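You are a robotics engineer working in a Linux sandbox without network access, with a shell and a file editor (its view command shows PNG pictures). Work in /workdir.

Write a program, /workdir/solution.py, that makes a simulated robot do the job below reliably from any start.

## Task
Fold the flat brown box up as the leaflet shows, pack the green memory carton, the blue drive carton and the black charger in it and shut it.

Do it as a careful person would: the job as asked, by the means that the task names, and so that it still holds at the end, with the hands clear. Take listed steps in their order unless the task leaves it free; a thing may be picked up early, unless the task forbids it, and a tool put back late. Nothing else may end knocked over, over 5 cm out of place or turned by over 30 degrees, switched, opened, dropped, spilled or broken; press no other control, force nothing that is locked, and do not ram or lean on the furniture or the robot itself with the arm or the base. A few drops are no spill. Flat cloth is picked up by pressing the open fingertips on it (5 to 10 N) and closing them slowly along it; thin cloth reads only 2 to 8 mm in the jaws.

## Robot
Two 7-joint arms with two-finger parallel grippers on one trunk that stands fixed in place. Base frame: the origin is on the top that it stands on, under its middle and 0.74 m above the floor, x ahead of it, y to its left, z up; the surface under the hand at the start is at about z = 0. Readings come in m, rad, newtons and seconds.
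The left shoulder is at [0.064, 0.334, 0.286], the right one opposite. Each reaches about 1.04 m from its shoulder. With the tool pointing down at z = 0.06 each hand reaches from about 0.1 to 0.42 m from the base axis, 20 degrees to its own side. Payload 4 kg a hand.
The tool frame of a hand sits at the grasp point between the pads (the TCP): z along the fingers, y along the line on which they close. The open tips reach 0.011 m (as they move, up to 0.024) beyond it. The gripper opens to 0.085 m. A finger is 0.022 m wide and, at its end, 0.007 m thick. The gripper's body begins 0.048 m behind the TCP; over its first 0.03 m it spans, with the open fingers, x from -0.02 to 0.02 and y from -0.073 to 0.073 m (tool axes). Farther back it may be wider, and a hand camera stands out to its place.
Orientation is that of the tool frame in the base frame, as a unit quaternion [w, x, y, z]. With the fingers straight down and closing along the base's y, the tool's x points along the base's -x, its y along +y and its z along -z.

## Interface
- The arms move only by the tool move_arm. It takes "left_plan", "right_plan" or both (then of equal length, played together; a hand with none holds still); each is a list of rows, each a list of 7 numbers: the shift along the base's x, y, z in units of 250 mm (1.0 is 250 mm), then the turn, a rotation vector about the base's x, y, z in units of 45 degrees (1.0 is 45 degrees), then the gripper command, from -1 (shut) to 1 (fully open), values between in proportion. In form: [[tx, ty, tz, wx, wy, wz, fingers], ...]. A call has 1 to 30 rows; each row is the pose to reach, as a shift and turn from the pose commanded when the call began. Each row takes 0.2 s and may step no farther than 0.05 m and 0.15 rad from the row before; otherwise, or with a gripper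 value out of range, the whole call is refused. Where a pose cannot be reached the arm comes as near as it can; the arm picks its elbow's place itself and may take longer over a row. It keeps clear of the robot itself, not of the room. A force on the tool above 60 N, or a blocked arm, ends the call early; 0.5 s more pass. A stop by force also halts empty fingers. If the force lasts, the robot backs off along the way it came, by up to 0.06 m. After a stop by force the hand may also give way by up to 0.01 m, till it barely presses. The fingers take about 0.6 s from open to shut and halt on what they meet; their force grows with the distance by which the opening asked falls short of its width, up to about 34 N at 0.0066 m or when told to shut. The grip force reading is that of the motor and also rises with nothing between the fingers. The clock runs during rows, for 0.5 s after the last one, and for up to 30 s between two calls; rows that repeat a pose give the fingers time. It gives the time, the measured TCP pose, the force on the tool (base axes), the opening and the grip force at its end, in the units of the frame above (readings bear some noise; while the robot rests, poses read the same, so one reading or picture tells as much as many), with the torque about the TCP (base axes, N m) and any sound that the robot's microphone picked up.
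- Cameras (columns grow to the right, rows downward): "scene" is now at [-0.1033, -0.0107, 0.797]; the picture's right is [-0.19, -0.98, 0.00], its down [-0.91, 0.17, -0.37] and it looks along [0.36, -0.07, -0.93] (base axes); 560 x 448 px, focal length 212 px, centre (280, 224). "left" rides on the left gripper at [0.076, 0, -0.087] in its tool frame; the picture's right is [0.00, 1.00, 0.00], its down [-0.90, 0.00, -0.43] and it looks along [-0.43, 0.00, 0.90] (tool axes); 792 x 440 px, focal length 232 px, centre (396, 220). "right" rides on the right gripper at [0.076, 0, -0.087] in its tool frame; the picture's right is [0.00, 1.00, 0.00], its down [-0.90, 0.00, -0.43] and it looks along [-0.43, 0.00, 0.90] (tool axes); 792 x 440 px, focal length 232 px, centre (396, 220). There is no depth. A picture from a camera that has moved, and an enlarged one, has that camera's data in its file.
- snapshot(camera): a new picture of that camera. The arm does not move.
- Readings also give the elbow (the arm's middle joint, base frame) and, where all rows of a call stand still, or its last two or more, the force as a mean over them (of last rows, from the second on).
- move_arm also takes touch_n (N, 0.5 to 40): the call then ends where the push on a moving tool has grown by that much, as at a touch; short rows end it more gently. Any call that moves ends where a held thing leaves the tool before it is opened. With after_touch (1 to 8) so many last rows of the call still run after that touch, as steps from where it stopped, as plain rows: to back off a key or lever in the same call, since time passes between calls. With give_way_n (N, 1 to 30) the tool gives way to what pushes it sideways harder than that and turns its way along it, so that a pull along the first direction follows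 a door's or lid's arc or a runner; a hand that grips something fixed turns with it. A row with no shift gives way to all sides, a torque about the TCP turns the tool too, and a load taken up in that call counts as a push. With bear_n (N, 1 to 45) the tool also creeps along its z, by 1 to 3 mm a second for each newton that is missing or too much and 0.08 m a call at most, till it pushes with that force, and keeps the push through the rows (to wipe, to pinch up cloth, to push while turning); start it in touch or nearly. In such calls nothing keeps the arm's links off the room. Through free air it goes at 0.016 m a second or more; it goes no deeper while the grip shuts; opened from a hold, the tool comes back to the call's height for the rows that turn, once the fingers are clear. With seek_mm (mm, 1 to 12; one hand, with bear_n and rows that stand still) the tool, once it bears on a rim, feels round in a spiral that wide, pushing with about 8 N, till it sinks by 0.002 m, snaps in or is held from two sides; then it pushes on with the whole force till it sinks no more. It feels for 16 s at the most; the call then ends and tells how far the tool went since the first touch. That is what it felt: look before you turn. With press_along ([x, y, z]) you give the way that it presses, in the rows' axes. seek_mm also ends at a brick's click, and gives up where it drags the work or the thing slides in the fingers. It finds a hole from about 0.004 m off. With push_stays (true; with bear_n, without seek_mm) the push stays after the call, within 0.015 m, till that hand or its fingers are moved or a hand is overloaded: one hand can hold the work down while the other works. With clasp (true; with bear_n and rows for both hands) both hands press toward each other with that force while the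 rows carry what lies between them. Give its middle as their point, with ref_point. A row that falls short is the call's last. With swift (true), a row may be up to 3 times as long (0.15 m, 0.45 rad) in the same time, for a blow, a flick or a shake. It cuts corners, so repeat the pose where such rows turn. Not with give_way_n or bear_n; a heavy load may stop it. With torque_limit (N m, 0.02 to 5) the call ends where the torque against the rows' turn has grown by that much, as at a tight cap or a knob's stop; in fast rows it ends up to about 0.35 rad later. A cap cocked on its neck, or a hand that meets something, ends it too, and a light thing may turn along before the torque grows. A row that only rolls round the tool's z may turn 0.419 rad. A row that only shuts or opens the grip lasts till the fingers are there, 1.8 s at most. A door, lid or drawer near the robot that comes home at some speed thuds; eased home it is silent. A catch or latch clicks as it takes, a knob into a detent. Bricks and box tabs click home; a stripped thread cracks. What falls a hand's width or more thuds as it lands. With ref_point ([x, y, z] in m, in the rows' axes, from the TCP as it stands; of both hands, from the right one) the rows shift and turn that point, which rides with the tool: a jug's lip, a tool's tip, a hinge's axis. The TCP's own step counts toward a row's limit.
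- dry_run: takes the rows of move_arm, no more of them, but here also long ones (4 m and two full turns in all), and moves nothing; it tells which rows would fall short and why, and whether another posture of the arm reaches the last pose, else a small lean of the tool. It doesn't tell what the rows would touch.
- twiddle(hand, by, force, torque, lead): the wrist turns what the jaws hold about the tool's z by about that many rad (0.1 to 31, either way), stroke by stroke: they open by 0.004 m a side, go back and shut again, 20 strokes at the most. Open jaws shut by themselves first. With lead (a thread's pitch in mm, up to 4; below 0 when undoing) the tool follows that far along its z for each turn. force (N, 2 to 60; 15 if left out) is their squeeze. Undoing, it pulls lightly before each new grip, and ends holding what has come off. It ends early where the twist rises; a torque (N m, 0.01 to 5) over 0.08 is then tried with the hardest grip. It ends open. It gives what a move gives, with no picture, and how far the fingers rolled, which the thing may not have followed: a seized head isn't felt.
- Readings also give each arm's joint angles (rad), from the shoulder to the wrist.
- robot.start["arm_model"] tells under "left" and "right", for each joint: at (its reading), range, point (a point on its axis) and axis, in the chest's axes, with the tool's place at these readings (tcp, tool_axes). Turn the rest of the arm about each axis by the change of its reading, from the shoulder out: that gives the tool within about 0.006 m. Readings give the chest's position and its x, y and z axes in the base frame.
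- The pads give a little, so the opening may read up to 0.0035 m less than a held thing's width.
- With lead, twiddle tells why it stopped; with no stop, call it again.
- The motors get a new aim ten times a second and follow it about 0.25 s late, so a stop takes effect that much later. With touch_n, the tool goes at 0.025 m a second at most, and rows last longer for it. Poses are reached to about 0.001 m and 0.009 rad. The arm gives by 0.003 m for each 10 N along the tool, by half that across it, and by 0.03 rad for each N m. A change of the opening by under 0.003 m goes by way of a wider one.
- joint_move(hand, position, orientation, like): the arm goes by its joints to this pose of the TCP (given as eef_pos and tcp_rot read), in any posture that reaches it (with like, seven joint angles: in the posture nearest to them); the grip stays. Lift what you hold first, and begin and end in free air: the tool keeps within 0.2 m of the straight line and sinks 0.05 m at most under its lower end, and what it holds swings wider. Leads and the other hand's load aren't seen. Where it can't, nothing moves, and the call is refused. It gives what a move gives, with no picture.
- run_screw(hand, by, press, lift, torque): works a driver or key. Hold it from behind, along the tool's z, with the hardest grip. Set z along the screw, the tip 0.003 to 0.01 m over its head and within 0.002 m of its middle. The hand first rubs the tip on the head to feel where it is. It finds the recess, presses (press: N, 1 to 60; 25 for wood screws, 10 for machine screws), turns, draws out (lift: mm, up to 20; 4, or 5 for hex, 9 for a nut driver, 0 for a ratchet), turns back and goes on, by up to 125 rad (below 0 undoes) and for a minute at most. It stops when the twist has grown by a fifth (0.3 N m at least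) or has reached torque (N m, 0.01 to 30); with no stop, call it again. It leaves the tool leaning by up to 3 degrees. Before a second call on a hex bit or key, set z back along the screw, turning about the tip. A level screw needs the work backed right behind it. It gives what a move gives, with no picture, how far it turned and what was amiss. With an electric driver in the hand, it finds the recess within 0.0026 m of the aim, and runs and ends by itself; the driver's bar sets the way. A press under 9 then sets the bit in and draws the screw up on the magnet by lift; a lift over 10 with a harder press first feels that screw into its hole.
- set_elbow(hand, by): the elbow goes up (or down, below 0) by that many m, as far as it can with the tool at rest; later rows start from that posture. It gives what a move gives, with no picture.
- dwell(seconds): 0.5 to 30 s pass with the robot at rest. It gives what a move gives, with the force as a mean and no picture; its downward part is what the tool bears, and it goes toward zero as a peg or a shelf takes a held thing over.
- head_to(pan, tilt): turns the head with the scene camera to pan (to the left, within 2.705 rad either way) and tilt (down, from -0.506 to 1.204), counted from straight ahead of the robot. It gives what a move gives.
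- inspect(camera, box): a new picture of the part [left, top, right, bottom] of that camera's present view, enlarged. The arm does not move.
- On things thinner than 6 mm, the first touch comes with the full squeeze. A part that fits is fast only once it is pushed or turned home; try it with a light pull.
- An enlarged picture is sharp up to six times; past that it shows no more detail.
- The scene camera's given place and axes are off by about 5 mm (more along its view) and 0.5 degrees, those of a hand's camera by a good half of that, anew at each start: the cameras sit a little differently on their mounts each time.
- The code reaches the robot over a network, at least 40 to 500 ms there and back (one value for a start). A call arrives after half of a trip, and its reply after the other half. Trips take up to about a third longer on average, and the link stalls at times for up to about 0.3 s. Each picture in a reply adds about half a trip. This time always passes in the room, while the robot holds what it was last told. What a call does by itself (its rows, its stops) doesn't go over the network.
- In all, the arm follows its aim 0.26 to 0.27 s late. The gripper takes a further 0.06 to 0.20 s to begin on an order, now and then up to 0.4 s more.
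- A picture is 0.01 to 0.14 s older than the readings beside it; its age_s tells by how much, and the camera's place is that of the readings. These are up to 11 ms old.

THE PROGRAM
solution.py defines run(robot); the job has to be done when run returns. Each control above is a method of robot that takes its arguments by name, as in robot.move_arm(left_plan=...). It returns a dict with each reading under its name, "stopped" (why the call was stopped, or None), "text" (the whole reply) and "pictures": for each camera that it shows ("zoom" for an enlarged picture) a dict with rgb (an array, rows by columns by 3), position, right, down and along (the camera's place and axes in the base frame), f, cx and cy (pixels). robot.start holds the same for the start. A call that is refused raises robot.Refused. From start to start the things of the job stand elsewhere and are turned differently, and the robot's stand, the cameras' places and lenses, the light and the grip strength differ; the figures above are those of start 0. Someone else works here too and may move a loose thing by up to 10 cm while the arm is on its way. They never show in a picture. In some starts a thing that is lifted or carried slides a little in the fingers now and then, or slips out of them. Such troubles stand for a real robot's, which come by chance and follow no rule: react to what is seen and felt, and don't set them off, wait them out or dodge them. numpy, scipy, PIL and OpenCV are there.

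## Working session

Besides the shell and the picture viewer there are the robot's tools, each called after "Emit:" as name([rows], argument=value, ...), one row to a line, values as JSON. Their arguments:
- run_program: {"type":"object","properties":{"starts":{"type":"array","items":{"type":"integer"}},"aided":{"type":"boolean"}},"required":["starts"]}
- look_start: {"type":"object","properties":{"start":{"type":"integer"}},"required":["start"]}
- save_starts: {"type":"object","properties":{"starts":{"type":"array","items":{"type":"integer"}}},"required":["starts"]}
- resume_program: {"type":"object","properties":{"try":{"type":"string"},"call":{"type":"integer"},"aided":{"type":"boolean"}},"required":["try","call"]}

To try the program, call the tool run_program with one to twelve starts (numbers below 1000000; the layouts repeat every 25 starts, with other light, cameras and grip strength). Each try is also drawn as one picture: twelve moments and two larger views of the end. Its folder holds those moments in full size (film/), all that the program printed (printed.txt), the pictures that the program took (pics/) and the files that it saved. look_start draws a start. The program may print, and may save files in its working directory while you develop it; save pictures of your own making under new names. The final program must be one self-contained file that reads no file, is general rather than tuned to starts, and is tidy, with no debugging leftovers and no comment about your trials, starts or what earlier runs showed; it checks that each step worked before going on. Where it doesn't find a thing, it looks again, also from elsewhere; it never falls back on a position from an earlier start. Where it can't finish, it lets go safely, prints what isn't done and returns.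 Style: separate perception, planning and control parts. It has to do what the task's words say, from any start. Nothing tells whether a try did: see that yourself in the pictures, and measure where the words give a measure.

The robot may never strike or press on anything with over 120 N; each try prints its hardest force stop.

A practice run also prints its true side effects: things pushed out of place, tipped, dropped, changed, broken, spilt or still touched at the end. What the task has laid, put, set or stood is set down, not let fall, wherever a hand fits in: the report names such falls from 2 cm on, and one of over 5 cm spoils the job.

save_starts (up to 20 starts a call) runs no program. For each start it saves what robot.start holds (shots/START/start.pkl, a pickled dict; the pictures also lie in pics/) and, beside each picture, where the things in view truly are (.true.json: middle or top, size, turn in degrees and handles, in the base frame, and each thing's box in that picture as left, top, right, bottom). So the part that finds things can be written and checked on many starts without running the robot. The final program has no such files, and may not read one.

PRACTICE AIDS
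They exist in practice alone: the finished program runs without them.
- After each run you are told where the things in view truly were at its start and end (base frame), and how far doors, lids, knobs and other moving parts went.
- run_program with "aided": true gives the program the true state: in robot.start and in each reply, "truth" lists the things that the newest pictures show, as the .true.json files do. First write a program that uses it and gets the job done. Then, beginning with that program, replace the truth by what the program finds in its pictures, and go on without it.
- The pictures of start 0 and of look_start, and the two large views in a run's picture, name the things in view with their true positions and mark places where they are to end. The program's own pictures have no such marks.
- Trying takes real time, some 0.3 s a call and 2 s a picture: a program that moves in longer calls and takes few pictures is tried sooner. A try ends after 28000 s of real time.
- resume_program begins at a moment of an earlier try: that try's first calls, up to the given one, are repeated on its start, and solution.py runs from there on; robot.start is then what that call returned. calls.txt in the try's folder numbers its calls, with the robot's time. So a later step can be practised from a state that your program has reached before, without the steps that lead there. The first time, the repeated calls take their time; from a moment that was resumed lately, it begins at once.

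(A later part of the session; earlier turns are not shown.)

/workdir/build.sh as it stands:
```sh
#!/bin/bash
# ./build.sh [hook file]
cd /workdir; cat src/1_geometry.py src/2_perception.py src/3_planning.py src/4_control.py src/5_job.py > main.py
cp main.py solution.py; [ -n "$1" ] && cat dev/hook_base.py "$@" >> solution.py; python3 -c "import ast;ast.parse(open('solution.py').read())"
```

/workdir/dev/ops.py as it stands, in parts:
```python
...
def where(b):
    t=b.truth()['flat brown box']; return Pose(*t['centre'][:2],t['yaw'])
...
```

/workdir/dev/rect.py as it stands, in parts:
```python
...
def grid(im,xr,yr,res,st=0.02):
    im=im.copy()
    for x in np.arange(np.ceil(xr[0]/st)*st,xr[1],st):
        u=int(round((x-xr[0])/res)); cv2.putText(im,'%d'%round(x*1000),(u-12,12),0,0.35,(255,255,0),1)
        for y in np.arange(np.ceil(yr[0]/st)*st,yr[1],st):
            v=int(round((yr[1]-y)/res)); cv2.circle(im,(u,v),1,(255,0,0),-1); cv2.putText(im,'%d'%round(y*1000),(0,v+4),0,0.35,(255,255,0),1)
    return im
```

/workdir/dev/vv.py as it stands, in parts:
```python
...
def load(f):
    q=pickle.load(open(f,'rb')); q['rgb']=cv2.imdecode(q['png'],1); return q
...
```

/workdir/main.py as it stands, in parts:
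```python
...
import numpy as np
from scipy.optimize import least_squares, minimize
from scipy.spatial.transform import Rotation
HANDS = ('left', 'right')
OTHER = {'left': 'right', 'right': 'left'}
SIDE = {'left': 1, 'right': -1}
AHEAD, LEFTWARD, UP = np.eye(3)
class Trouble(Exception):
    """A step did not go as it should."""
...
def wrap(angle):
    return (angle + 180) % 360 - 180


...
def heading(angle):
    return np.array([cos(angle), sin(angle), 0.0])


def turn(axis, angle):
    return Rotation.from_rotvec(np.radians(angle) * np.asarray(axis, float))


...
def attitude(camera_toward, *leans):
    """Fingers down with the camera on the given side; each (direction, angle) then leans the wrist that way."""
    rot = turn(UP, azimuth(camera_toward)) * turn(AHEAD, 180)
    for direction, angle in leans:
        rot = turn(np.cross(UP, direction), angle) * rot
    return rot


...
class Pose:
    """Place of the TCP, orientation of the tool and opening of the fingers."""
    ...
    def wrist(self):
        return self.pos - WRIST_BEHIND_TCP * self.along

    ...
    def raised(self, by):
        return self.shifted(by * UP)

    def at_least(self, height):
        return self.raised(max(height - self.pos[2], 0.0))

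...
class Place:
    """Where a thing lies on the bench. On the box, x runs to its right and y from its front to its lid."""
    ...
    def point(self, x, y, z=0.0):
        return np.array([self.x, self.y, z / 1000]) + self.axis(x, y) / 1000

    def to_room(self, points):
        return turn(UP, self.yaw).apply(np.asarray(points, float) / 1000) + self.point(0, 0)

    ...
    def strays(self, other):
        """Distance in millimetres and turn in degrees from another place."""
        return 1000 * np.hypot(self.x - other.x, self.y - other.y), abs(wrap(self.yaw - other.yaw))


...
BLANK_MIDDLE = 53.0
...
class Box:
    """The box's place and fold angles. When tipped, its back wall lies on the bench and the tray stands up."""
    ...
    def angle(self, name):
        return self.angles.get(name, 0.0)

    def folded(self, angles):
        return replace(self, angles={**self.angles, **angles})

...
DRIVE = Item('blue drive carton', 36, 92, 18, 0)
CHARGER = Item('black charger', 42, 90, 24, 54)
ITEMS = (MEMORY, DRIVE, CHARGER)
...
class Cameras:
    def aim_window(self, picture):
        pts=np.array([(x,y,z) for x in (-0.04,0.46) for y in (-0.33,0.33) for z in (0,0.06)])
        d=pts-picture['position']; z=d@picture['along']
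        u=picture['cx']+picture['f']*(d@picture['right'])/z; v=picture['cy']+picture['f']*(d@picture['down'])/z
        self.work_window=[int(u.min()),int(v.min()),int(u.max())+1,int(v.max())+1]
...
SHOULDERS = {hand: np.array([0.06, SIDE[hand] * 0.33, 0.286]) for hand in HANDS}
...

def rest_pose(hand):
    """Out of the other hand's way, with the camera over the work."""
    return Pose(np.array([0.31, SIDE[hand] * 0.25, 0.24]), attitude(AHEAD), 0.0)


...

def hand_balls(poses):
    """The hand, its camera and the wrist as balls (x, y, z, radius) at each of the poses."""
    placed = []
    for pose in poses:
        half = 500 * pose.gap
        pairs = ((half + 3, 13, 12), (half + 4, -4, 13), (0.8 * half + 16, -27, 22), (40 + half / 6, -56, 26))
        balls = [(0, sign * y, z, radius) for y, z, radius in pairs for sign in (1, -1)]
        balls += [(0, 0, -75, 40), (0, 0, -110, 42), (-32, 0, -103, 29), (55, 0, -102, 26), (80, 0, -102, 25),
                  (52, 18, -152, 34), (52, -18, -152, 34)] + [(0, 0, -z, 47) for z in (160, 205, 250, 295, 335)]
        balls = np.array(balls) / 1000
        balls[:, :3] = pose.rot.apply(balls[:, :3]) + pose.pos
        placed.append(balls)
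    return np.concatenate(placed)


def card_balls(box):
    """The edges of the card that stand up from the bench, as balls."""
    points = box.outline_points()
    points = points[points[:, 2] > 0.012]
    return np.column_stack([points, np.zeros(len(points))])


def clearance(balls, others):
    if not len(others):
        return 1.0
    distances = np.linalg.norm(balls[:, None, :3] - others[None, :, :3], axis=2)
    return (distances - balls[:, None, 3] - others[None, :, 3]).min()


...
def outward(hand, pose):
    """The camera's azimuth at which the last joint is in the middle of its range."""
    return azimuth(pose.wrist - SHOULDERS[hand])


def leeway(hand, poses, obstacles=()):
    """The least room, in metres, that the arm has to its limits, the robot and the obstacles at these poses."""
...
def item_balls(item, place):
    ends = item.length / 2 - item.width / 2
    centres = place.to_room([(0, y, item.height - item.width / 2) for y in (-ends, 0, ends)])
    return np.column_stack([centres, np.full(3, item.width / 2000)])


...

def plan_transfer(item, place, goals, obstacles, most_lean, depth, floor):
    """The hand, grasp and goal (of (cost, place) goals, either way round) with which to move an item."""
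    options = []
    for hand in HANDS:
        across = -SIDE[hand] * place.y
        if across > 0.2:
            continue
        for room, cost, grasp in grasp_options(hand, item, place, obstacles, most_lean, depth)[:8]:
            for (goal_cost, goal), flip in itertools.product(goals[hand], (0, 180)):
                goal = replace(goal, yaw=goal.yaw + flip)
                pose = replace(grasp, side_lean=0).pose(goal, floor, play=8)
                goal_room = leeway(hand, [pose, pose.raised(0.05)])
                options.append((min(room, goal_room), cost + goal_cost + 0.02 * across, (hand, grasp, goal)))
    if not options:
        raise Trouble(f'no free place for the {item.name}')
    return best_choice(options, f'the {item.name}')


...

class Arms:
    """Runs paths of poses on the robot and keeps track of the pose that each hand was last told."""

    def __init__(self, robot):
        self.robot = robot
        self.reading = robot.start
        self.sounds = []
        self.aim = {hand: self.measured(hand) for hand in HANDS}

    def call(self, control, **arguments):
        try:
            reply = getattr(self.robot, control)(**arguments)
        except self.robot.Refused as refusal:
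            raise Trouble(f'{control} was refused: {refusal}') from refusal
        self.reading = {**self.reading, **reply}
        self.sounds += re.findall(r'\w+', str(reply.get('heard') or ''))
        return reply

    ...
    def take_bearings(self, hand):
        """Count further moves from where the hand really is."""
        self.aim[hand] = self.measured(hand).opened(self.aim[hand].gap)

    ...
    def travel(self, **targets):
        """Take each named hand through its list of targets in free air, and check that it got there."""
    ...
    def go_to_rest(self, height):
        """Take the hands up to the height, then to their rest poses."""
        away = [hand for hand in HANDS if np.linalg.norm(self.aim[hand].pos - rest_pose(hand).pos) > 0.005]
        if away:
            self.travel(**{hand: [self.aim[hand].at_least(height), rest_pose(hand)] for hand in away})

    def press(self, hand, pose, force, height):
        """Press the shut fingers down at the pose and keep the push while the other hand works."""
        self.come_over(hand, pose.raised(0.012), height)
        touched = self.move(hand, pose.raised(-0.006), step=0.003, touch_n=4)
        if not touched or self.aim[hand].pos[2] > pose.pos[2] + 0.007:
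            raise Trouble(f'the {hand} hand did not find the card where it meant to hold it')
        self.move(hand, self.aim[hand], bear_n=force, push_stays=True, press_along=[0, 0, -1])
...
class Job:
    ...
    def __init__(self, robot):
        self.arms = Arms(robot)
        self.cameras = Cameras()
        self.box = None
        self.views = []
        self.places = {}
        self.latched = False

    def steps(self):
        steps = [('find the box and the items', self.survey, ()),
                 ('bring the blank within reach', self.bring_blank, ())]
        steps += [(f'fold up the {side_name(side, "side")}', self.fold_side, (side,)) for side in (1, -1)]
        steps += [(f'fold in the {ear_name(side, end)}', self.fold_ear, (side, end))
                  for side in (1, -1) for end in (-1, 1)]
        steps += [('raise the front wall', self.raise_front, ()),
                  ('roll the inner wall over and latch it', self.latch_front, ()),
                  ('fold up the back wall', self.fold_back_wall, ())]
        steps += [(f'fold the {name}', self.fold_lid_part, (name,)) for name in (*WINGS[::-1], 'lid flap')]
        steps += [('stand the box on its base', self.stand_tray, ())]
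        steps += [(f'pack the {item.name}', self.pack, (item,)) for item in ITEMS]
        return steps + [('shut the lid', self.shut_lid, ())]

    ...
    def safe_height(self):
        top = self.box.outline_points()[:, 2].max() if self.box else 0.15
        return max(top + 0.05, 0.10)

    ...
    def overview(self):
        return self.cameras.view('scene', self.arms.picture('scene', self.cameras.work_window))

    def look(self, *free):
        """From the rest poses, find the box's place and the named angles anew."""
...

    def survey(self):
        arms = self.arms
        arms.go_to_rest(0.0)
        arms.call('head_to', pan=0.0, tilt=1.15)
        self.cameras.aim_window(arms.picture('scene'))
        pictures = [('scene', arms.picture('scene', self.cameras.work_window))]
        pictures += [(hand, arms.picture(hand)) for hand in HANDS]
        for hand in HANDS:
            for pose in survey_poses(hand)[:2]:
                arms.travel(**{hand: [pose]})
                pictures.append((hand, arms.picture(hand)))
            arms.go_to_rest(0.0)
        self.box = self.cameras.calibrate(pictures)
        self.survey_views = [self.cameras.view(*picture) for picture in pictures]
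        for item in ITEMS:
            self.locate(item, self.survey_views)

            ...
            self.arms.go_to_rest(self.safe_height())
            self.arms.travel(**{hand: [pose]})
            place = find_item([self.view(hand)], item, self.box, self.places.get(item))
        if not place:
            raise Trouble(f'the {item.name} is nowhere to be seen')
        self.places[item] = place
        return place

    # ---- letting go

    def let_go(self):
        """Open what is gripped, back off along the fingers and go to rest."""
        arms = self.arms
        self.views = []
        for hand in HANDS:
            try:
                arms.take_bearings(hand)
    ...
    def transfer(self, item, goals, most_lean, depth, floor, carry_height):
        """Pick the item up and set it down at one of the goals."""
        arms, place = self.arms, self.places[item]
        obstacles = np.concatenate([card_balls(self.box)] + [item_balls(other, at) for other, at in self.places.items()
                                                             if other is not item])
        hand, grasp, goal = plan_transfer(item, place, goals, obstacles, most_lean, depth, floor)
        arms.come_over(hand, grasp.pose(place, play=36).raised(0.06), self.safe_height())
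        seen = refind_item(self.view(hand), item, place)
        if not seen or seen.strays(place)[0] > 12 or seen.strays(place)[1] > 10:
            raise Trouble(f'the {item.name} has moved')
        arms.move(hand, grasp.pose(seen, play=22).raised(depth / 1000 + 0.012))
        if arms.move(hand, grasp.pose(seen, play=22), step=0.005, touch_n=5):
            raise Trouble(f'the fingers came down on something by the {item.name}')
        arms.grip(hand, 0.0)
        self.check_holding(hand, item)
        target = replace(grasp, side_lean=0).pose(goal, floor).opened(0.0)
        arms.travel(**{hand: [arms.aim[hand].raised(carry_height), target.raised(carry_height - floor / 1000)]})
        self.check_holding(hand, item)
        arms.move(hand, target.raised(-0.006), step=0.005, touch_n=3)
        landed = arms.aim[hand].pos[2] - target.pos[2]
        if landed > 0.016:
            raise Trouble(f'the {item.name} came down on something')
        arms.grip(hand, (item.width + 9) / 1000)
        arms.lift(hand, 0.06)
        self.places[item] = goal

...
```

View /tmp/v.png

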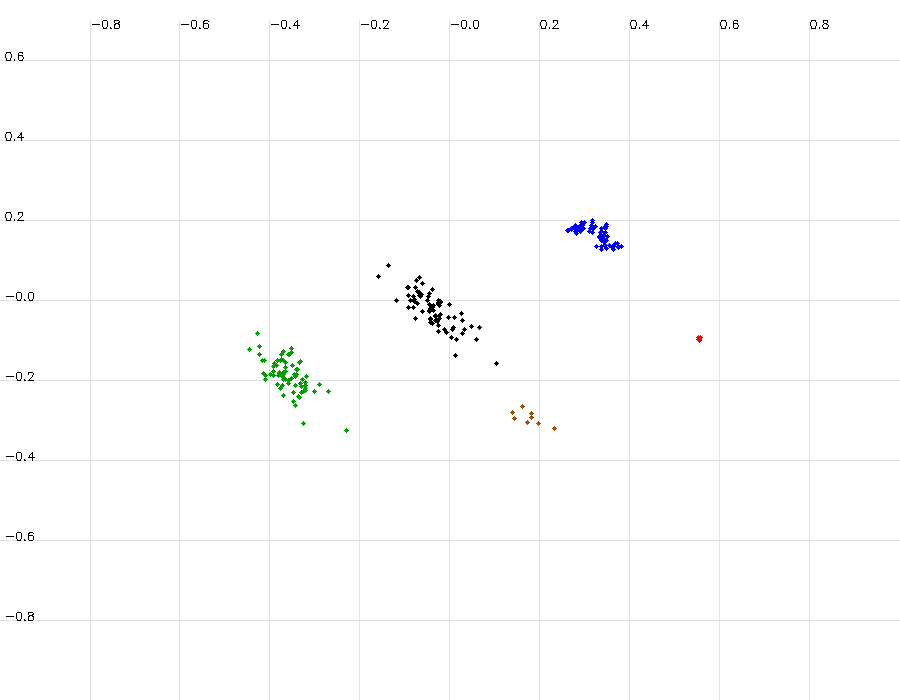

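```bash
cd /workdir/src && cat > 2_perception.py <<'E'


# ======================================================================================================
# Perception: colours, the box's outline, the items and the bare bench
# ======================================================================================================

CARD_REDNESS = 0.52


def chroma(rgb):
    """Brightness, log(red / green) and log(blue / green); shade leaves the last two as they are."""
    image = cv2.GaussianBlur(rgb.astype(np.float32), (0, 0), 0.8) + 2
    return image[..., 1], np.log(image[..., 0] / image[..., 1]), np.log(image[..., 2] / image[..., 1])


def bench_colour(pictures):
    """The green bench's brightness and chroma in these pictures of one camera."""
    samples = []
    for picture in pictures:
        level, red, blue = chroma(picture['rgb'])
        green = (red + blue < -0.38) & (red < -0.1) & (level > 30)
        samples.append(np.column_stack([level[green], red[green], blue[green]]))
    samples = np.concatenate(samples)
    if len(samples) < 500:
        raise Trouble('the bench is not in view')
    return np.median(samples, axis=0)


class Colours:
    """A picture sorted by colour, measured from the colour of the bench."""

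    def __init__(self, rgb, bench):
        level, red, blue = chroma(rgb)
        self.level = level / bench[0]
        self.redness = red - bench[1]
        self.blueness = blue - bench[2] + 0.173 * self.redness
        matt = (self.blueness > -0.16) & (self.blueness < 0.1) & (self.level > 0.22)
        self.card = matt & (self.redness >= CARD_REDNESS / 2) & (self.redness < 0.85)
        self.bench = matt & (self.redness < CARD_REDNESS / 2) & (self.redness > -0.16)
        self.votes = self.card.astype(np.float32) - self.bench


@dataclass(frozen=True)
class View:
    """A picture with its camera: the rows of axes are the picture's right, its down and the line of sight."""
    camera: str
    origin: np.ndarray
    axes: np.ndarray
    focal: float
    centre: np.ndarray
    colours: Colours

    def remounted(self, error):
        """With the camera shifted (mm) and turned (degrees) along and about its own axes."""
        turned = Rotation.from_rotvec(np.radians(error[3:])).as_matrix()
        return replace(self, origin=self.origin + error[:3] @ self.axes / 1000, axes=turned.T @ self.axes)

    def project(self, points):
        seen = (points - self.origin) @ self.axes.T
        return self.centre + self.focal * seen[..., :2] / np.maximum(seen[..., 2:], 0.02)

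    def on_level(self, pixels, height):
        rays = np.column_stack([(pixels - self.centre) / self.focal, np.ones(len(pixels))]) @ self.axes
        return self.origin + rays * (height - self.origin[2]) / np.minimum(rays[:, 2:], -0.05)

    def sample(self, image, pixels):
        """The image's values at an array [row, column, uv] of pixels; zero outside the picture."""
        pixels = pixels.astype(np.float32)
        return cv2.remap(image.astype(np.float32), pixels[..., 0], pixels[..., 1], cv2.INTER_LINEAR)

    def silhouette(self, solids):
        mask = np.zeros(self.colours.card.shape, np.uint8)
        for corners in solids:
            hull = cv2.convexHull(np.round(16 * self.project(corners.reshape(-1, 3))).astype(np.int32))
            cv2.fillConvexPoly(mask, hull, 1, shift=4)
        return mask


def climb(score, start, steps, halvings):
    """Raise the score by steps along each parameter, halving the steps whenever none of them helps."""
    best, steps = np.array(start, float), np.array(steps, float)
    top = score(best)
    for _ in range(halvings + 1):
        for _ in range(25):
            before = top
            for move in np.concatenate([np.diag(steps), -np.diag(steps)]):
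                if (value := score(best + move)) > top:
                    best, top = best + move, value
            if top == before:
                break
        steps /= 2
    return best, top


def box_corners(box):
    return np.concatenate([slab.reshape(-1, 3) for slab in box.slabs().values()])


@dataclass(frozen=True)
class EdgeMarks:
    """Points on the model's outline, each as a blend of two corners, and where a picture shows that outline."""
    first: np.ndarray
    second: np.ndarray
    share: np.ndarray
    normals: np.ndarray
    found: np.ndarray

    def misses(self, view, corners):
        points = corners[self.first] * (1 - self.share) + corners[self.second] * self.share
        return ((view.project(points) - self.found) * self.normals).sum(axis=1)


def mark_edges(view, box, span):
    """Look up to span pixels to either side of the model's outline for the change from card to bench."""
    slabs = list(box.slabs().values())
    pixels = view.project(box_corners(box))
    first, second, share, normals, offset = [], [], [], [], 0
    for slab in slabs:
        own = pixels[offset:offset + slab.size // 3]
        hull = cv2.convexHull(own.astype(np.float32), returnPoints=False).ravel()
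        for start, end in zip(hull, np.roll(hull, -1)):
            side = own[end] - own[start]
            length = np.linalg.norm(side)
            for along in np.arange(3, min(length, 400) - 2, 4):
                first.append(offset + start)
                second.append(offset + end)
                share.append([along / length])
                normals.append((side[1] / length, -side[0] / length))
        offset += len(own)
    first, second, share, normals = np.array(first), np.array(second), np.array(share), np.array(normals)
    points = pixels[first] * (1 - share) + pixels[second] * share
    steps = np.arange(-span - 3, span + 4)
    lines = points[:, None] + steps[None, :, None] * normals[:, None]
    on_outline = view.sample(view.silhouette(slabs), lines)[:, span + 5:span + 8].max(axis=1) < 0.5
    excess = view.sample(view.colours.redness, lines) - CARD_REDNESS / 2
    votes = view.sample(view.colours.votes, lines)
    here, beyond = excess[:, 3:-4], excess[:, 4:-3]
    crossing = ((here >= 0) & (beyond < 0) & (votes[:, :-7] + votes[:, 1:-6] > 1.5)
                & (votes[:, 6:-1] + votes[:, 7:] < -1.5))
    offsets = np.where(crossing, steps[3:-4] + here / np.maximum(here - beyond, 1e-6), np.inf)
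    nearest = offsets[np.arange(len(offsets)), np.abs(offsets).argmin(axis=1)]
    good = on_outline & np.isfinite(nearest)
    return EdgeMarks(first[good], second[good], share[good], normals[good],
                     points[good] + nearest[good, None] * normals[good])


def varied(box, change, free):
    """The box shifted (mm), turned and with the free angles changed (degrees)."""
    place = Place(box.place.x + change[0] / 1000, box.place.y + change[1] / 1000, box.place.yaw + change[2])
    return replace(box, place=place).folded({name: box.angle(name) + by for name, by in zip(free, change[3:])})


def cover(views, box):
    """How much more card than bench the box's silhouette covers in the views."""
    slabs = box.slabs().values()
    return sum(cv2.sumElems(view.colours.votes * view.silhouette(slabs))[0] for view in views)


def fit_edges(views, box, free, cameras=(), spans=(4, 3)):
    """Fit the box to the outlines in the views, and with it the mounts of the named cameras."""
    count = 3 + len(free)
    spread = np.array([100, 100, 50] + [8] * len(free) + [4, 4, 4, 0.4, 0.4, 0.4] * len(cameras))

    def unpack(change):
        errors = dict(zip(cameras, change[count:].reshape(-1, 6)))
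        placed = [view.remounted(errors[view.camera]) if cameras else view for view in views]
        return varied(box, change[:count], free), placed, errors

    def misses(change):
        trial, placed, _ = unpack(change)
        corners = box_corners(trial)
        return np.concatenate([mark.misses(view, corners) for mark, view in zip(marks, placed)] + [change / spread])

    change = np.zeros(len(spread))
    for span in spans:
        trial, placed, _ = unpack(change)
        marks = [mark_edges(view, trial, span) for view in placed]
        change = least_squares(misses, change, loss='soft_l1', f_scale=0.5, diff_step=None, max_nfev=12).x
    if (np.abs(misses(change)[:-len(spread)]) < 1.5).sum() < 60:
        raise Trouble('too little of the box is to be seen')
    trial, _, errors = unpack(change)
    return trial, errors


def track_box(views, box, free):
    """Find the box near where it is believed to be, with the named angles left free."""
    def settle(box):
        change, _ = climb(lambda change: cover(views, varied(box, change, ())), (0, 0, 0), (12, 12, 4), 2)
        return varied(box, change, ())

    box = settle(box)
    for name in free:
        believed = box.angle(name)
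        trials = [box.folded({name: angle}) for angle in (believed, *range(0, 111, 5))]
        box = max(trials, key=lambda trial: cover(views, trial) - 1.5 * abs(trial.angle(name) - believed))
    return fit_edges(views, settle(box) if free else box, free)[0]


GRID = 0.004
GRID_X, GRID_Y = np.meshgrid(np.arange(-0.16, 0.52, GRID), np.arange(-0.8, 0.8, GRID), indexing='ij')


def from_above(view, image):
    """The image as it lies on the bench, over the grid."""
    return view.sample(image, view.project(np.stack([GRID_X, GRID_Y, np.zeros_like(GRID_X)], axis=-1)))


def find_blank(view):
    """The flat blank's rough place, by matching its outline at every turn."""
    votes = np.pad(from_above(view, view.colours.votes), 65)
    best = (-np.inf, None)
    for yaw in range(-180, 180, 4):
        middle = Place(0, 0, yaw).point(0, BLANK_MIDDLE)
        shape = np.zeros((131, 131), np.uint8)
        for slab in Box(Place(-middle[0], -middle[1], yaw)).slabs().values():
            cv2.fillConvexPoly(shape, np.round(slab[0, :, 1::-1] / GRID + 65).astype(np.int32), 1)
        pattern = 2.0 * shape.astype(np.float32) - cv2.dilate(shape, np.ones((11, 11), np.uint8))
        _, score, _, (column, row) = cv2.minMaxLoc(cv2.matchTemplate(votes, pattern, cv2.TM_CCORR))
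        if score / shape.sum() > best[0]:
            best = (score / shape.sum(), Place(GRID_X[row, 0] - middle[0], GRID_Y[0, column] - middle[1], yaw))
    if best[0] < 0.6:
        raise Trouble('the flat box is not to be seen')
    return Box(best[1])


class Cameras:
    """Turns pictures into views, with each camera's colour cast and the error of its mount taken out."""

    def __init__(self, pictures):
        """Calibrates on (camera, picture) pairs that show the flat blank, the first one all of it."""
        names = sorted({camera for camera, _ in pictures})
        self.bench = {name: bench_colour([picture for camera, picture in pictures if camera == name]) for name in names}
        self.errors = {name: np.zeros(6) for name in names}
        views = [self.view(*pair) for pair in pictures]
        self.blank, self.errors = fit_edges(views, find_blank(views[0]), (), names, spans=(14, 8, 4, 3))

    def view(self, camera, picture):
        return plain_view(camera, picture, self.bench[camera]).remounted(self.errors[camera])


def plain_view(camera, picture, bench):
    axes = np.array([picture['right'], picture['down'], picture['along']], float)
    return View(camera, np.array(picture['position'], float), axes, float(picture['f']),
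                np.array([picture['cx'], picture['cy']]) - 0.5, Colours(picture['rgb'], bench))


def work_window(view):
    """The part of the head camera's picture that shows where the box is worked on."""
    pixels = view.project(np.array(list(itertools.product((-0.05, 0.46), (-0.34, 0.34), (0, 0.06)))))
    return [int(edge) for edge in (*pixels.min(axis=0), *pixels.max(axis=0))]


def bench_ends(view):
    """How far the bench runs to the right and to the left (as y), as far as the grid goes."""
    bare = from_above(view, view.colours.bench) > 0.9
    columns = GRID_Y[0, cv2.erode(bare.astype(np.uint8), np.ones((3, 3), np.uint8)).sum(axis=0) > 3]
    return columns.min() - GRID, columns.max() + GRID


LABEL_SHARE = (0.80, 0.86)


def item_mark(item, place, floor):
    """The solid by which an item is known: the charger's black body, or the white label on a carton."""
    if item is CHARGER:
        return np.concatenate([item.corners(place, floor), item.corners(place, floor + item.height)])
    label = replace(item, width=item.width * LABEL_SHARE[0], length=item.length * LABEL_SHARE[1])
    return label.corners(place, floor + item.height)


def mark_blobs(view, item):
    """Outlines of the patches that have the colour of the item's mark."""
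    colours = view.colours
    if item is CHARGER:
        mask = (colours.level < 0.62) & (colours.redness > 0.12) & ~colours.card
        mask = cv2.morphologyEx(mask.astype(np.uint8), cv2.MORPH_OPEN, np.ones((3, 3), np.uint8))
    else:
        mask = (colours.level > 0.75) & (np.abs(colours.redness - 0.34) < 0.16) & (np.abs(colours.blueness - 0.18) < 0.12)
    outlines, _ = cv2.findContours(mask.astype(np.uint8), cv2.RETR_LIST, cv2.CHAIN_APPROX_NONE)
    return [outline for outline in outlines if len(outline) > 30]


def looks_like(view, item, place, floor):
    """Whether the colours on the item's top are right: a carton's rim, or the charger's small label."""
    colours, top = view.colours, floor + item.height
    if item is CHARGER:
        inside = view.silhouette([item.corners(place, top, margin=-4)]) > 0
        return inside.any() and np.percentile(colours.level[inside], 98) > 2 * np.median(colours.level[inside])
    rim = (view.silhouette([item.corners(place, top)]) > view.silhouette([item_mark(item, place, floor)]))
    if not rim.any():
        return False
    blueness, redness = np.median(colours.blueness[rim]), np.median(colours.redness[rim])
    return blueness > 0.3 if item is DRIVE else blueness < 0.15 and redness < 0.2


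def item_sightings(view, item, floor):
    """(match, place) for each patch in the view that has the shape and colours of the item."""
    sightings = []
    for outline in mark_blobs(view, item):
        height = floor + item.height * (0.5 if item is CHARGER else 1)
        flat = view.on_level(cv2.convexHull(outline)[:, 0].astype(float), height / 1000)[:, :2]
        (x, y), sizes, angle = cv2.minAreaRect((1000 * flat).astype(np.float32))
        if not (0.5 < min(sizes) / item.width < 2 and 0.6 < max(sizes) / item.length < 1.6):
            continue
        blob = cv2.fillConvexPoly(np.zeros(view.colours.card.shape, np.uint8), cv2.convexHull(outline), 1)

        def match(at):
            shape = view.silhouette([item_mark(item, Place(at[0] / 1000, at[1] / 1000, at[2]), floor)])
            return cv2.countNonZero(shape & blob) / cv2.countNonZero(shape | blob)

        at, overlap = climb(match, (x, y, angle - 90 * (sizes[0] > sizes[1])), (4, 4, 8), 4)
        place = Place(at[0] / 1000, at[1] / 1000, at[2])
        within = GRID_X.min() < place.x < 0.46 and abs(place.y) < 0.72
        if within and overlap > 0.78 and looks_like(view, item, place, floor):
            sightings.append((overlap, place))
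    return sightings


def find_item(views, item, floor=0.0):
    """The item's place from the view that shows it best, or None."""
    sightings = [sighting for view in views for sighting in item_sightings(view, item, floor)]
    return max(sightings, key=lambda sighting: sighting[0])[1] if sightings else None


class BenchMap:
    """Where the bench is bare, and how far it is from each spot to anything that is not part of the job."""

    def __init__(self, views, box, places, lifted):
        def footprint(solids, margin):
            mask = np.zeros(GRID_X.shape, np.uint8)
            for corners in solids:
                cells = (corners.reshape(-1, 3)[:, 1::-1] - (GRID_Y.min(), GRID_X.min())) / GRID
                cv2.fillConvexPoly(mask, cv2.convexHull(np.round(cells).astype(np.int32)), 1)
            return cv2.dilate(mask, np.ones((2 * margin + 1,) * 2, np.uint8)) > 0

        seen = np.any([from_above(view, view.colours.bench) > 0.5 for view in views], axis=0)
        seen = cv2.morphologyEx(seen.astype(np.uint8), cv2.MORPH_CLOSE, np.ones((5, 5), np.uint8)) > 0
        items = {item: item.corners(place, 0) for item, place in places.items()}
        others = [corners for item, corners in items.items() if item is not lifted]
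        self.bare = (seen | footprint([items[lifted]], 4)) & ~footprint(others, 1) & ~footprint(box.slabs().values(), 6)
        harmless = seen | footprint([*items.values(), *box.slabs().values()], 4)
        harmless |= GRID_X > GRID_X[seen].max() - 0.02
        self.room = GRID * cv2.distanceTransform(harmless.astype(np.uint8), cv2.DIST_L2, 3)

    @staticmethod
    def cells(points):
        rows, columns = np.round((points[:, :2] - (GRID_X.min(), GRID_Y.min())) / GRID).astype(int).T
        return np.clip(rows, 0, GRID_X.shape[0] - 1), np.clip(columns, 0, GRID_X.shape[1] - 1)

    def is_bare(self, place, half_width, half_length):
        spots = itertools.product(np.linspace(-half_width, half_width, 15), np.linspace(-half_length, half_length, 17), [0])
        return self.bare[self.cells(place.to_room(list(spots)))].all()

    def room_at(self, points):
        return self.room[self.cells(points)]
E
python3 - <<'E'
s=open('1_geometry.py').read()
s=s.replace("import least_squares, minimize","import least_squares")
open('1_geometry.py','w').write(s)

s=open('3_planning.py').read()
a=s.index("def rest_pose"); b=s.index("def hand_balls")
s=s[:a]+'''REST_JOINTS = [0.2, 0.15, 0.0, 2.05, 0.0, 0.92, -0.2]


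def rest_pose(hand):
    """Out of the other hand's way, with the camera on the work."""
    return Pose(np.array([0.36, SIDE[hand] * 0.27, 0.21]), attitude(AHEAD))


def viewpoints(hand):
    """Poses from which the hand's camera sees the middle of the bench, the trunk's side and the outer part."""
    side = SIDE[hand]
    return [Pose(np.array([x, side * y, z]), attitude(heading(side * camera)))
            for x, y, z, camera in ((0.26, 0.04, 0.21, -90), (0.20, 0.12, 0.18, 60), (0.33, 0.34, 0.20, 60))]


'''+s[b:]
s=s.replace('''def clearance(balls, others):''','''def wall_balls(ends):
    """The bench may end at a wall on either side; each is stood in for by a huge ball."""
    return np.array([(0.25, end + np.sign(end) * 50, 0.2, 50) for end in ends])


def elbow_swing(hand, pose, elbow):
    """How far the elbow stands out of the upright plane through shoulder and wrist."""
    return abs((elbow - SHOULDERS[hand]) @ heading(outward(hand, pose) + 90))


def clearance(balls, others):''')
open('3_planning.py','w').write(s)

s=open('4_control.py').read()
s=s.replace('''class Arms:''','''class Mirror:
    """The robot as seen in a mirror, left for right, so that one plan serves rooms that lie either way."""
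    FLIP = np.array([1, -1, 1])

    def __init__(self, robot, reading):
        self.robot, self.Refused = robot, robot.Refused
        self.start = self.reflect(reading)

    def reflect(self, reply):
        image = dict(reply)
        for hand, other in OTHER.items():
            if f'{other}_eef_pos' in reply:
                image.update({f'{hand}_{key}': reply[f'{other}_{key}'] for key in ('finger_gap', 'joint angles')})
                image.update({f'{hand}_{key}': self.FLIP * reply[f'{other}_{key}']
                              for key in ('eef_pos', 'ft_force', 'elbow')})
                image[f'{hand}_tcp_rot'] = np.array([1, -1, 1, -1]) * reply[f'{other}_tcp_rot']
        image['pictures'] = {OTHER.get(camera, camera): self.reflect_picture(picture)
                             for camera, picture in reply.get('pictures', {}).items()}
        return image

    def reflect_picture(self, picture):
        rgb = np.ascontiguousarray(picture['rgb'][:, ::-1])
        return {**picture, 'rgb': rgb, 'cx': rgb.shape[1] - picture['cx'], 'right': -self.FLIP * picture['right'],
                **{key: self.FLIP * picture[key] for key in ('position', 'down', 'along')}}

    def move_arm(self, **arguments):
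        plans = {f'{OTHER[hand]}_plan': (np.array(arguments.pop(f'{hand}_plan')) * (1, -1, 1, -1, 1, -1, 1)).tolist()
                 for hand in HANDS if f'{hand}_plan' in arguments}
        return self.reflect(self.robot.move_arm(**plans, **arguments))

    def joint_move(self, hand, position, orientation, like):
        return self.reflect(self.robot.joint_move(hand=OTHER[hand], position=(self.FLIP * position).tolist(),
                                                  orientation=(np.array([1, -1, 1, -1]) * orientation).tolist(), like=like))

    def dwell(self, seconds):
        return self.reflect(self.robot.dwell(seconds=seconds))

    def snapshot(self, camera):
        return self.reflect(self.robot.snapshot(camera=OTHER.get(camera, camera)))

    def inspect(self, camera, box):
        width = self.start['pictures'][camera]['rgb'].shape[1]
        left, top, right, bottom = box
        return self.reflect(self.robot.inspect(camera=OTHER.get(camera, camera), box=[width - right, top, width - left, bottom]))


class Arms:''')
s=s.replace("        self.reading = {**self.reading, **reply}\n","        self.reading = {**self.reading, **reply, 'pictures': self.robot.start['pictures']}\n")
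s=s.replace('''for hand in away})
''','''for hand in away})
        for hand in away:
            pose = self.aim[hand]
            if elbow_swing(hand, pose, np.array(self.reading[f'{hand}_elbow'])) > 0.06:
                x, y, z, w = pose.rot.as_quat().tolist()
                self.call('joint_move', hand=hand, position=pose.pos.tolist(), orientation=[w, x, y, z], like=REST_JOINTS)
                self.take_bearings(hand)
''')
open('4_control.py','w').write(s)

s=open('5_job.py').read()
s=s.replace("        self.cameras = Cameras()\n        self.box = None\n","        self.cameras = self.window = self.walls = self.box = None\n")
s=s.replace("self.cameras.work_window))\n\n    def look","self.window))\n\n    def look")
a=s.index("    def survey(self):"); b=s.index("    # ---- letting go")
s=s[:a]+'''    def face_the_room(self):
        """Aim the head at the work. The front of the box needs room on the right: if that is scarce, mirror all."""
        self.arms.go_to_rest(0.0)
        self.arms.call('head_to', pan=0.0, tilt=1.15)
        for _ in range(2):
            picture = self.arms.picture('scene')
            view = plain_view('scene', picture, bench_colour([picture]))
            ends = bench_ends(view)
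            if sum(ends) < 0.02:
                break
            self.arms = Arms(Mirror(self.arms.robot, self.arms.reading))
        self.window, self.walls = work_window(view), wall_balls(ends)

    def survey(self):
        """Find the blank, and calibrate the cameras on it from several sides."""
        arms = self.arms
        arms.go_to_rest(0.0)
        pictures = [('scene', arms.picture('scene', self.window))] + [(hand, arms.picture(hand)) for hand in HANDS]
        for hand in HANDS:
            arms.travel(**{hand: viewpoints(hand)[:1]})
            pictures.append((hand, arms.picture(hand)))
            arms.go_to_rest(0.0)
        self.cameras = Cameras(pictures)
        self.box = self.cameras.blank
        self.views = [self.cameras.view(*pair) for pair in pictures]

    def locate(self, item, views):
        """Find the item in the views, or else from other viewpoints."""
        place = find_item(views, item)
        for index, hand in itertools.product((2, 1, 0), HANDS):
            if not place:
                self.arms.go_to_rest(self.safe_height())
                self.arms.travel(**{hand: [viewpoints(hand)[index].at_least(self.safe_height())]})
                place = find_item([self.view(hand)], item)
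        if not place:
            raise Trouble(f'the {item.name} is nowhere to be seen')
        self.places[item] = place
        return place

'''+s[b:]
s=s.replace("steps = [('find the box and the items', self.survey, ()),","steps = [('look round', self.face_the_room, ()),\n                 ('find the flat box', self.survey, ()),")
s=s.replace("seen = refind_item(self.view(hand), item, place)","seen = find_item([self.view(hand)], item)")
s=s.replace("if not seen or seen.strays(place)[0] > 12 or seen.strays(place)[1] > 10:","if seen:\n            seen = replace(seen, yaw=place.yaw + wrap(2 * (seen.yaw - place.yaw)) / 2)\n        if not seen or seen.strays(place)[0] > 12 or seen.strays(place)[1] > 10:")
s=s.replace("obstacles = np.concatenate([card_balls(self.box)] + [item_balls(other, at) for other, at in self.places.items()\n                                                             if other is not item])\n        hand, grasp, goal = plan_transfer(item, place, goals, obstacles, most_lean, depth, floor)",
"others = [item_balls(other, at) for other, at in self.places.items() if other is not item]\n        obstacles = np.concatenate([self.walls, card_balls(self.box), *others])\n        hand, grasp, goal = plan_transfer(item, place, goals, obstacles, self.walls, most_lean, depth, floor)")
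open('5_job.py','w').write(s)
s=open('3_planning.py').read()
s=s.replace("goals, obstacles, most_lean, depth, floor):","goals, obstacles, walls, most_lean, depth, floor):").replace("goal_room = leeway(hand, [pose, pose.raised(0.05)])","goal_room = leeway(hand, [pose, pose.raised(0.05)], walls)")
open('3_planning.py','w').write(s)
E
cd .. && ./build.sh && cat > /tmp/t1.py <<'E'
import sys; sys.path.insert(0,'/workdir'); sys.path.insert(0,'/workdir/dev')
from main import *
import pickle,json,glob,time
for s in range(25):
    r=pickle.load(open(f'shots/{s}/start.pkl','rb')); T={t['name']:t for f in glob.glob(f'shots/{s}/pics/*.true.json') for t in json.load(open(f))['things']}
    V=[]
    for c,p in r['pictures'].items():
        try: V.append(plain_view(c,p,bench_colour([p])))
        except Trouble: pass
    v=[x for x in V if x.camera=='scene'][0]; t0=time.time(); b=find_blank(v); t=T['flat brown box']
    o=[]
    for it in ITEMS:
        for w in V:
            for m,pl in item_sightings(w,it,0):
                tt=T.get(it.name); o.append('%s/%s %.2f %s'%(it.name[:3],w.camera[0],m,'?' if not tt else '%.0f,%.0f'%(1000*np.hypot(pl.x-tt['centre'][0],pl.y-tt['centre'][1]),wrap(2*(pl.yaw-tt['yaw']))/2)))
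    print(s,'%.0f %.0f'%b.place.strays(Place(*t['centre'][:2],t['yaw'])),np.round(bench_ends(v),2),'%.1fs'%(time.time()-t0),*o,sep=' | ')
E
python3 /tmp/t1.py
```

```text
0 | 8 0 | [-0.74  0.8 ] | 1.6s | gre/s 0.97 8,-1 | blu/l 0.95 6,1
1 | 11 0 | [-0.44  0.8 ] | 1.1s | blu/r 0.95 2,-0 | bla/r 0.96 2,-0
2 | 7 1 | [-0.69  0.74] | 1.4s | gre/s 0.88 8,-0 | gre/r 0.98 2,0 | blu/s 0.93 8,0 | bla/r 0.84 3,-4 | bla/l 0.83 8,-0
3 | 9 0 | [-0.8   0.58] | 1.1s | gre/s 0.94 6,1
4 | 6 1 | [-0.8  0.6] | 1.3s | gre/s 0.84 4,-2 | blu/s 0.91 4,0
5 | 12 2 | [-0.64  0.8 ] | 1.9s | gre/s 0.98 6,-0 | blu/s 0.96 9,1 | bla/r 0.96 5,-1 | bla/l 0.92 869,84 | bla/l 0.84 2,-3
6 | 1 0 | [-0.8   0.59] | 1.2s | gre/l 0.99 6,-1 | blu/s 0.92 3,2 | bla/l 0.87 5,-2
7 | 2 0 | [-0.8   0.74] | 1.2s | gre/s 0.91 1,-1 | blu/s 0.88 3,-1
8 | 6 1 | [-0.75  0.8 ] | 2.0s | gre/s 0.88 6,-1 | blu/s 0.90 4,-0
9 | 7 1 | [-0.7   0.74] | 2.1s | gre/s 0.88 6,-0 | blu/s 0.92 9,-0
10 | 4 1 | [-0.8   0.59] | 1.4s | gre/s 0.91 4,2 | gre/r 0.96 5,-0 | blu/s 0.93 7,-1
11 | 9 1 | [-0.66  0.8 ] | 2.6s | gre/s 0.98 3,3 | blu/r 0.92 4,1 | blu/l 0.94 2,1 | bla/l 0.99 10,0
12 | 14 1 | [-0.8   0.59] | 1.6s | gre/s 0.93 11,1 | blu/s 0.88 12,1 | bla/l 0.96 8,-0
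13 | 4 1 | [-0.8   0.74] | 2.1s | gre/s 0.88 6,-1 | gre/r 0.99 4,0 | blu/s 0.90 6,-1 | bla/r 0.85 10,-2
14 | 8 1 | [-0.8   0.59] | 1.7s | gre/s 0.84 10,-0 | gre/r 0.98 3,1
15 | 10 2 | [-0.8   0.58] | 1.4s | gre/s 0.90 9,1 | gre/r 0.97 3,-0 | gre/l 0.97 5,0
16 | 12 2 | [-0.8   0.59] | 1.3s | gre/s 0.94 12,-4 | blu/s 0.93 11,-0
17 | 6 1 | [-0.8   0.63] | 1.4s | gre/s 0.90 9,-2 | blu/s 0.92 10,2 | bla/l 0.95 3,3
18 | 4 1 | [-0.64  0.8 ] | 1.3s | gre/s 0.93 3,-1
19 | 4 1 | [-0.8   0.63] | 1.5s | gre/s 0.90 3,-2 | blu/s 0.88 3,0 | blu/r 0.99 3,-0
20 | 11 1 | [-0.54  0.8 ] | 1.6s | gre/s 0.92 14,-0 | gre/r 0.98 3,0 | gre/l 0.99 1,1 | blu/s 0.90 11,1 | blu/r 0.94 3,-0 | blu/l 0.93 3,1
21 | 5 2 | [-0.8  0.6] | 1.3s | gre/s 0.85 2,-0 | gre/r 0.98 3,-0 | blu/s 0.91 3,1
22 | 7 1 | [-0.8   0.58] | 1.2s | gre/s 0.85 4,1 | gre/r 0.98 2,-1 | gre/l 0.98 1,-1 | blu/s 0.91 4,-1 | bla/s 0.80 10,-1
23 | 8 1 | [-0.8   0.59] | 1.5s | gre/s 0.90 13,0 | gre/r 0.97 5,-1 | blu/s 0.88 13,3
24 | 9 2 | [-0.72  0.64] | 1.3s | gre/s 0.95 10,-1 | blu/s 0.86 8,-0
```

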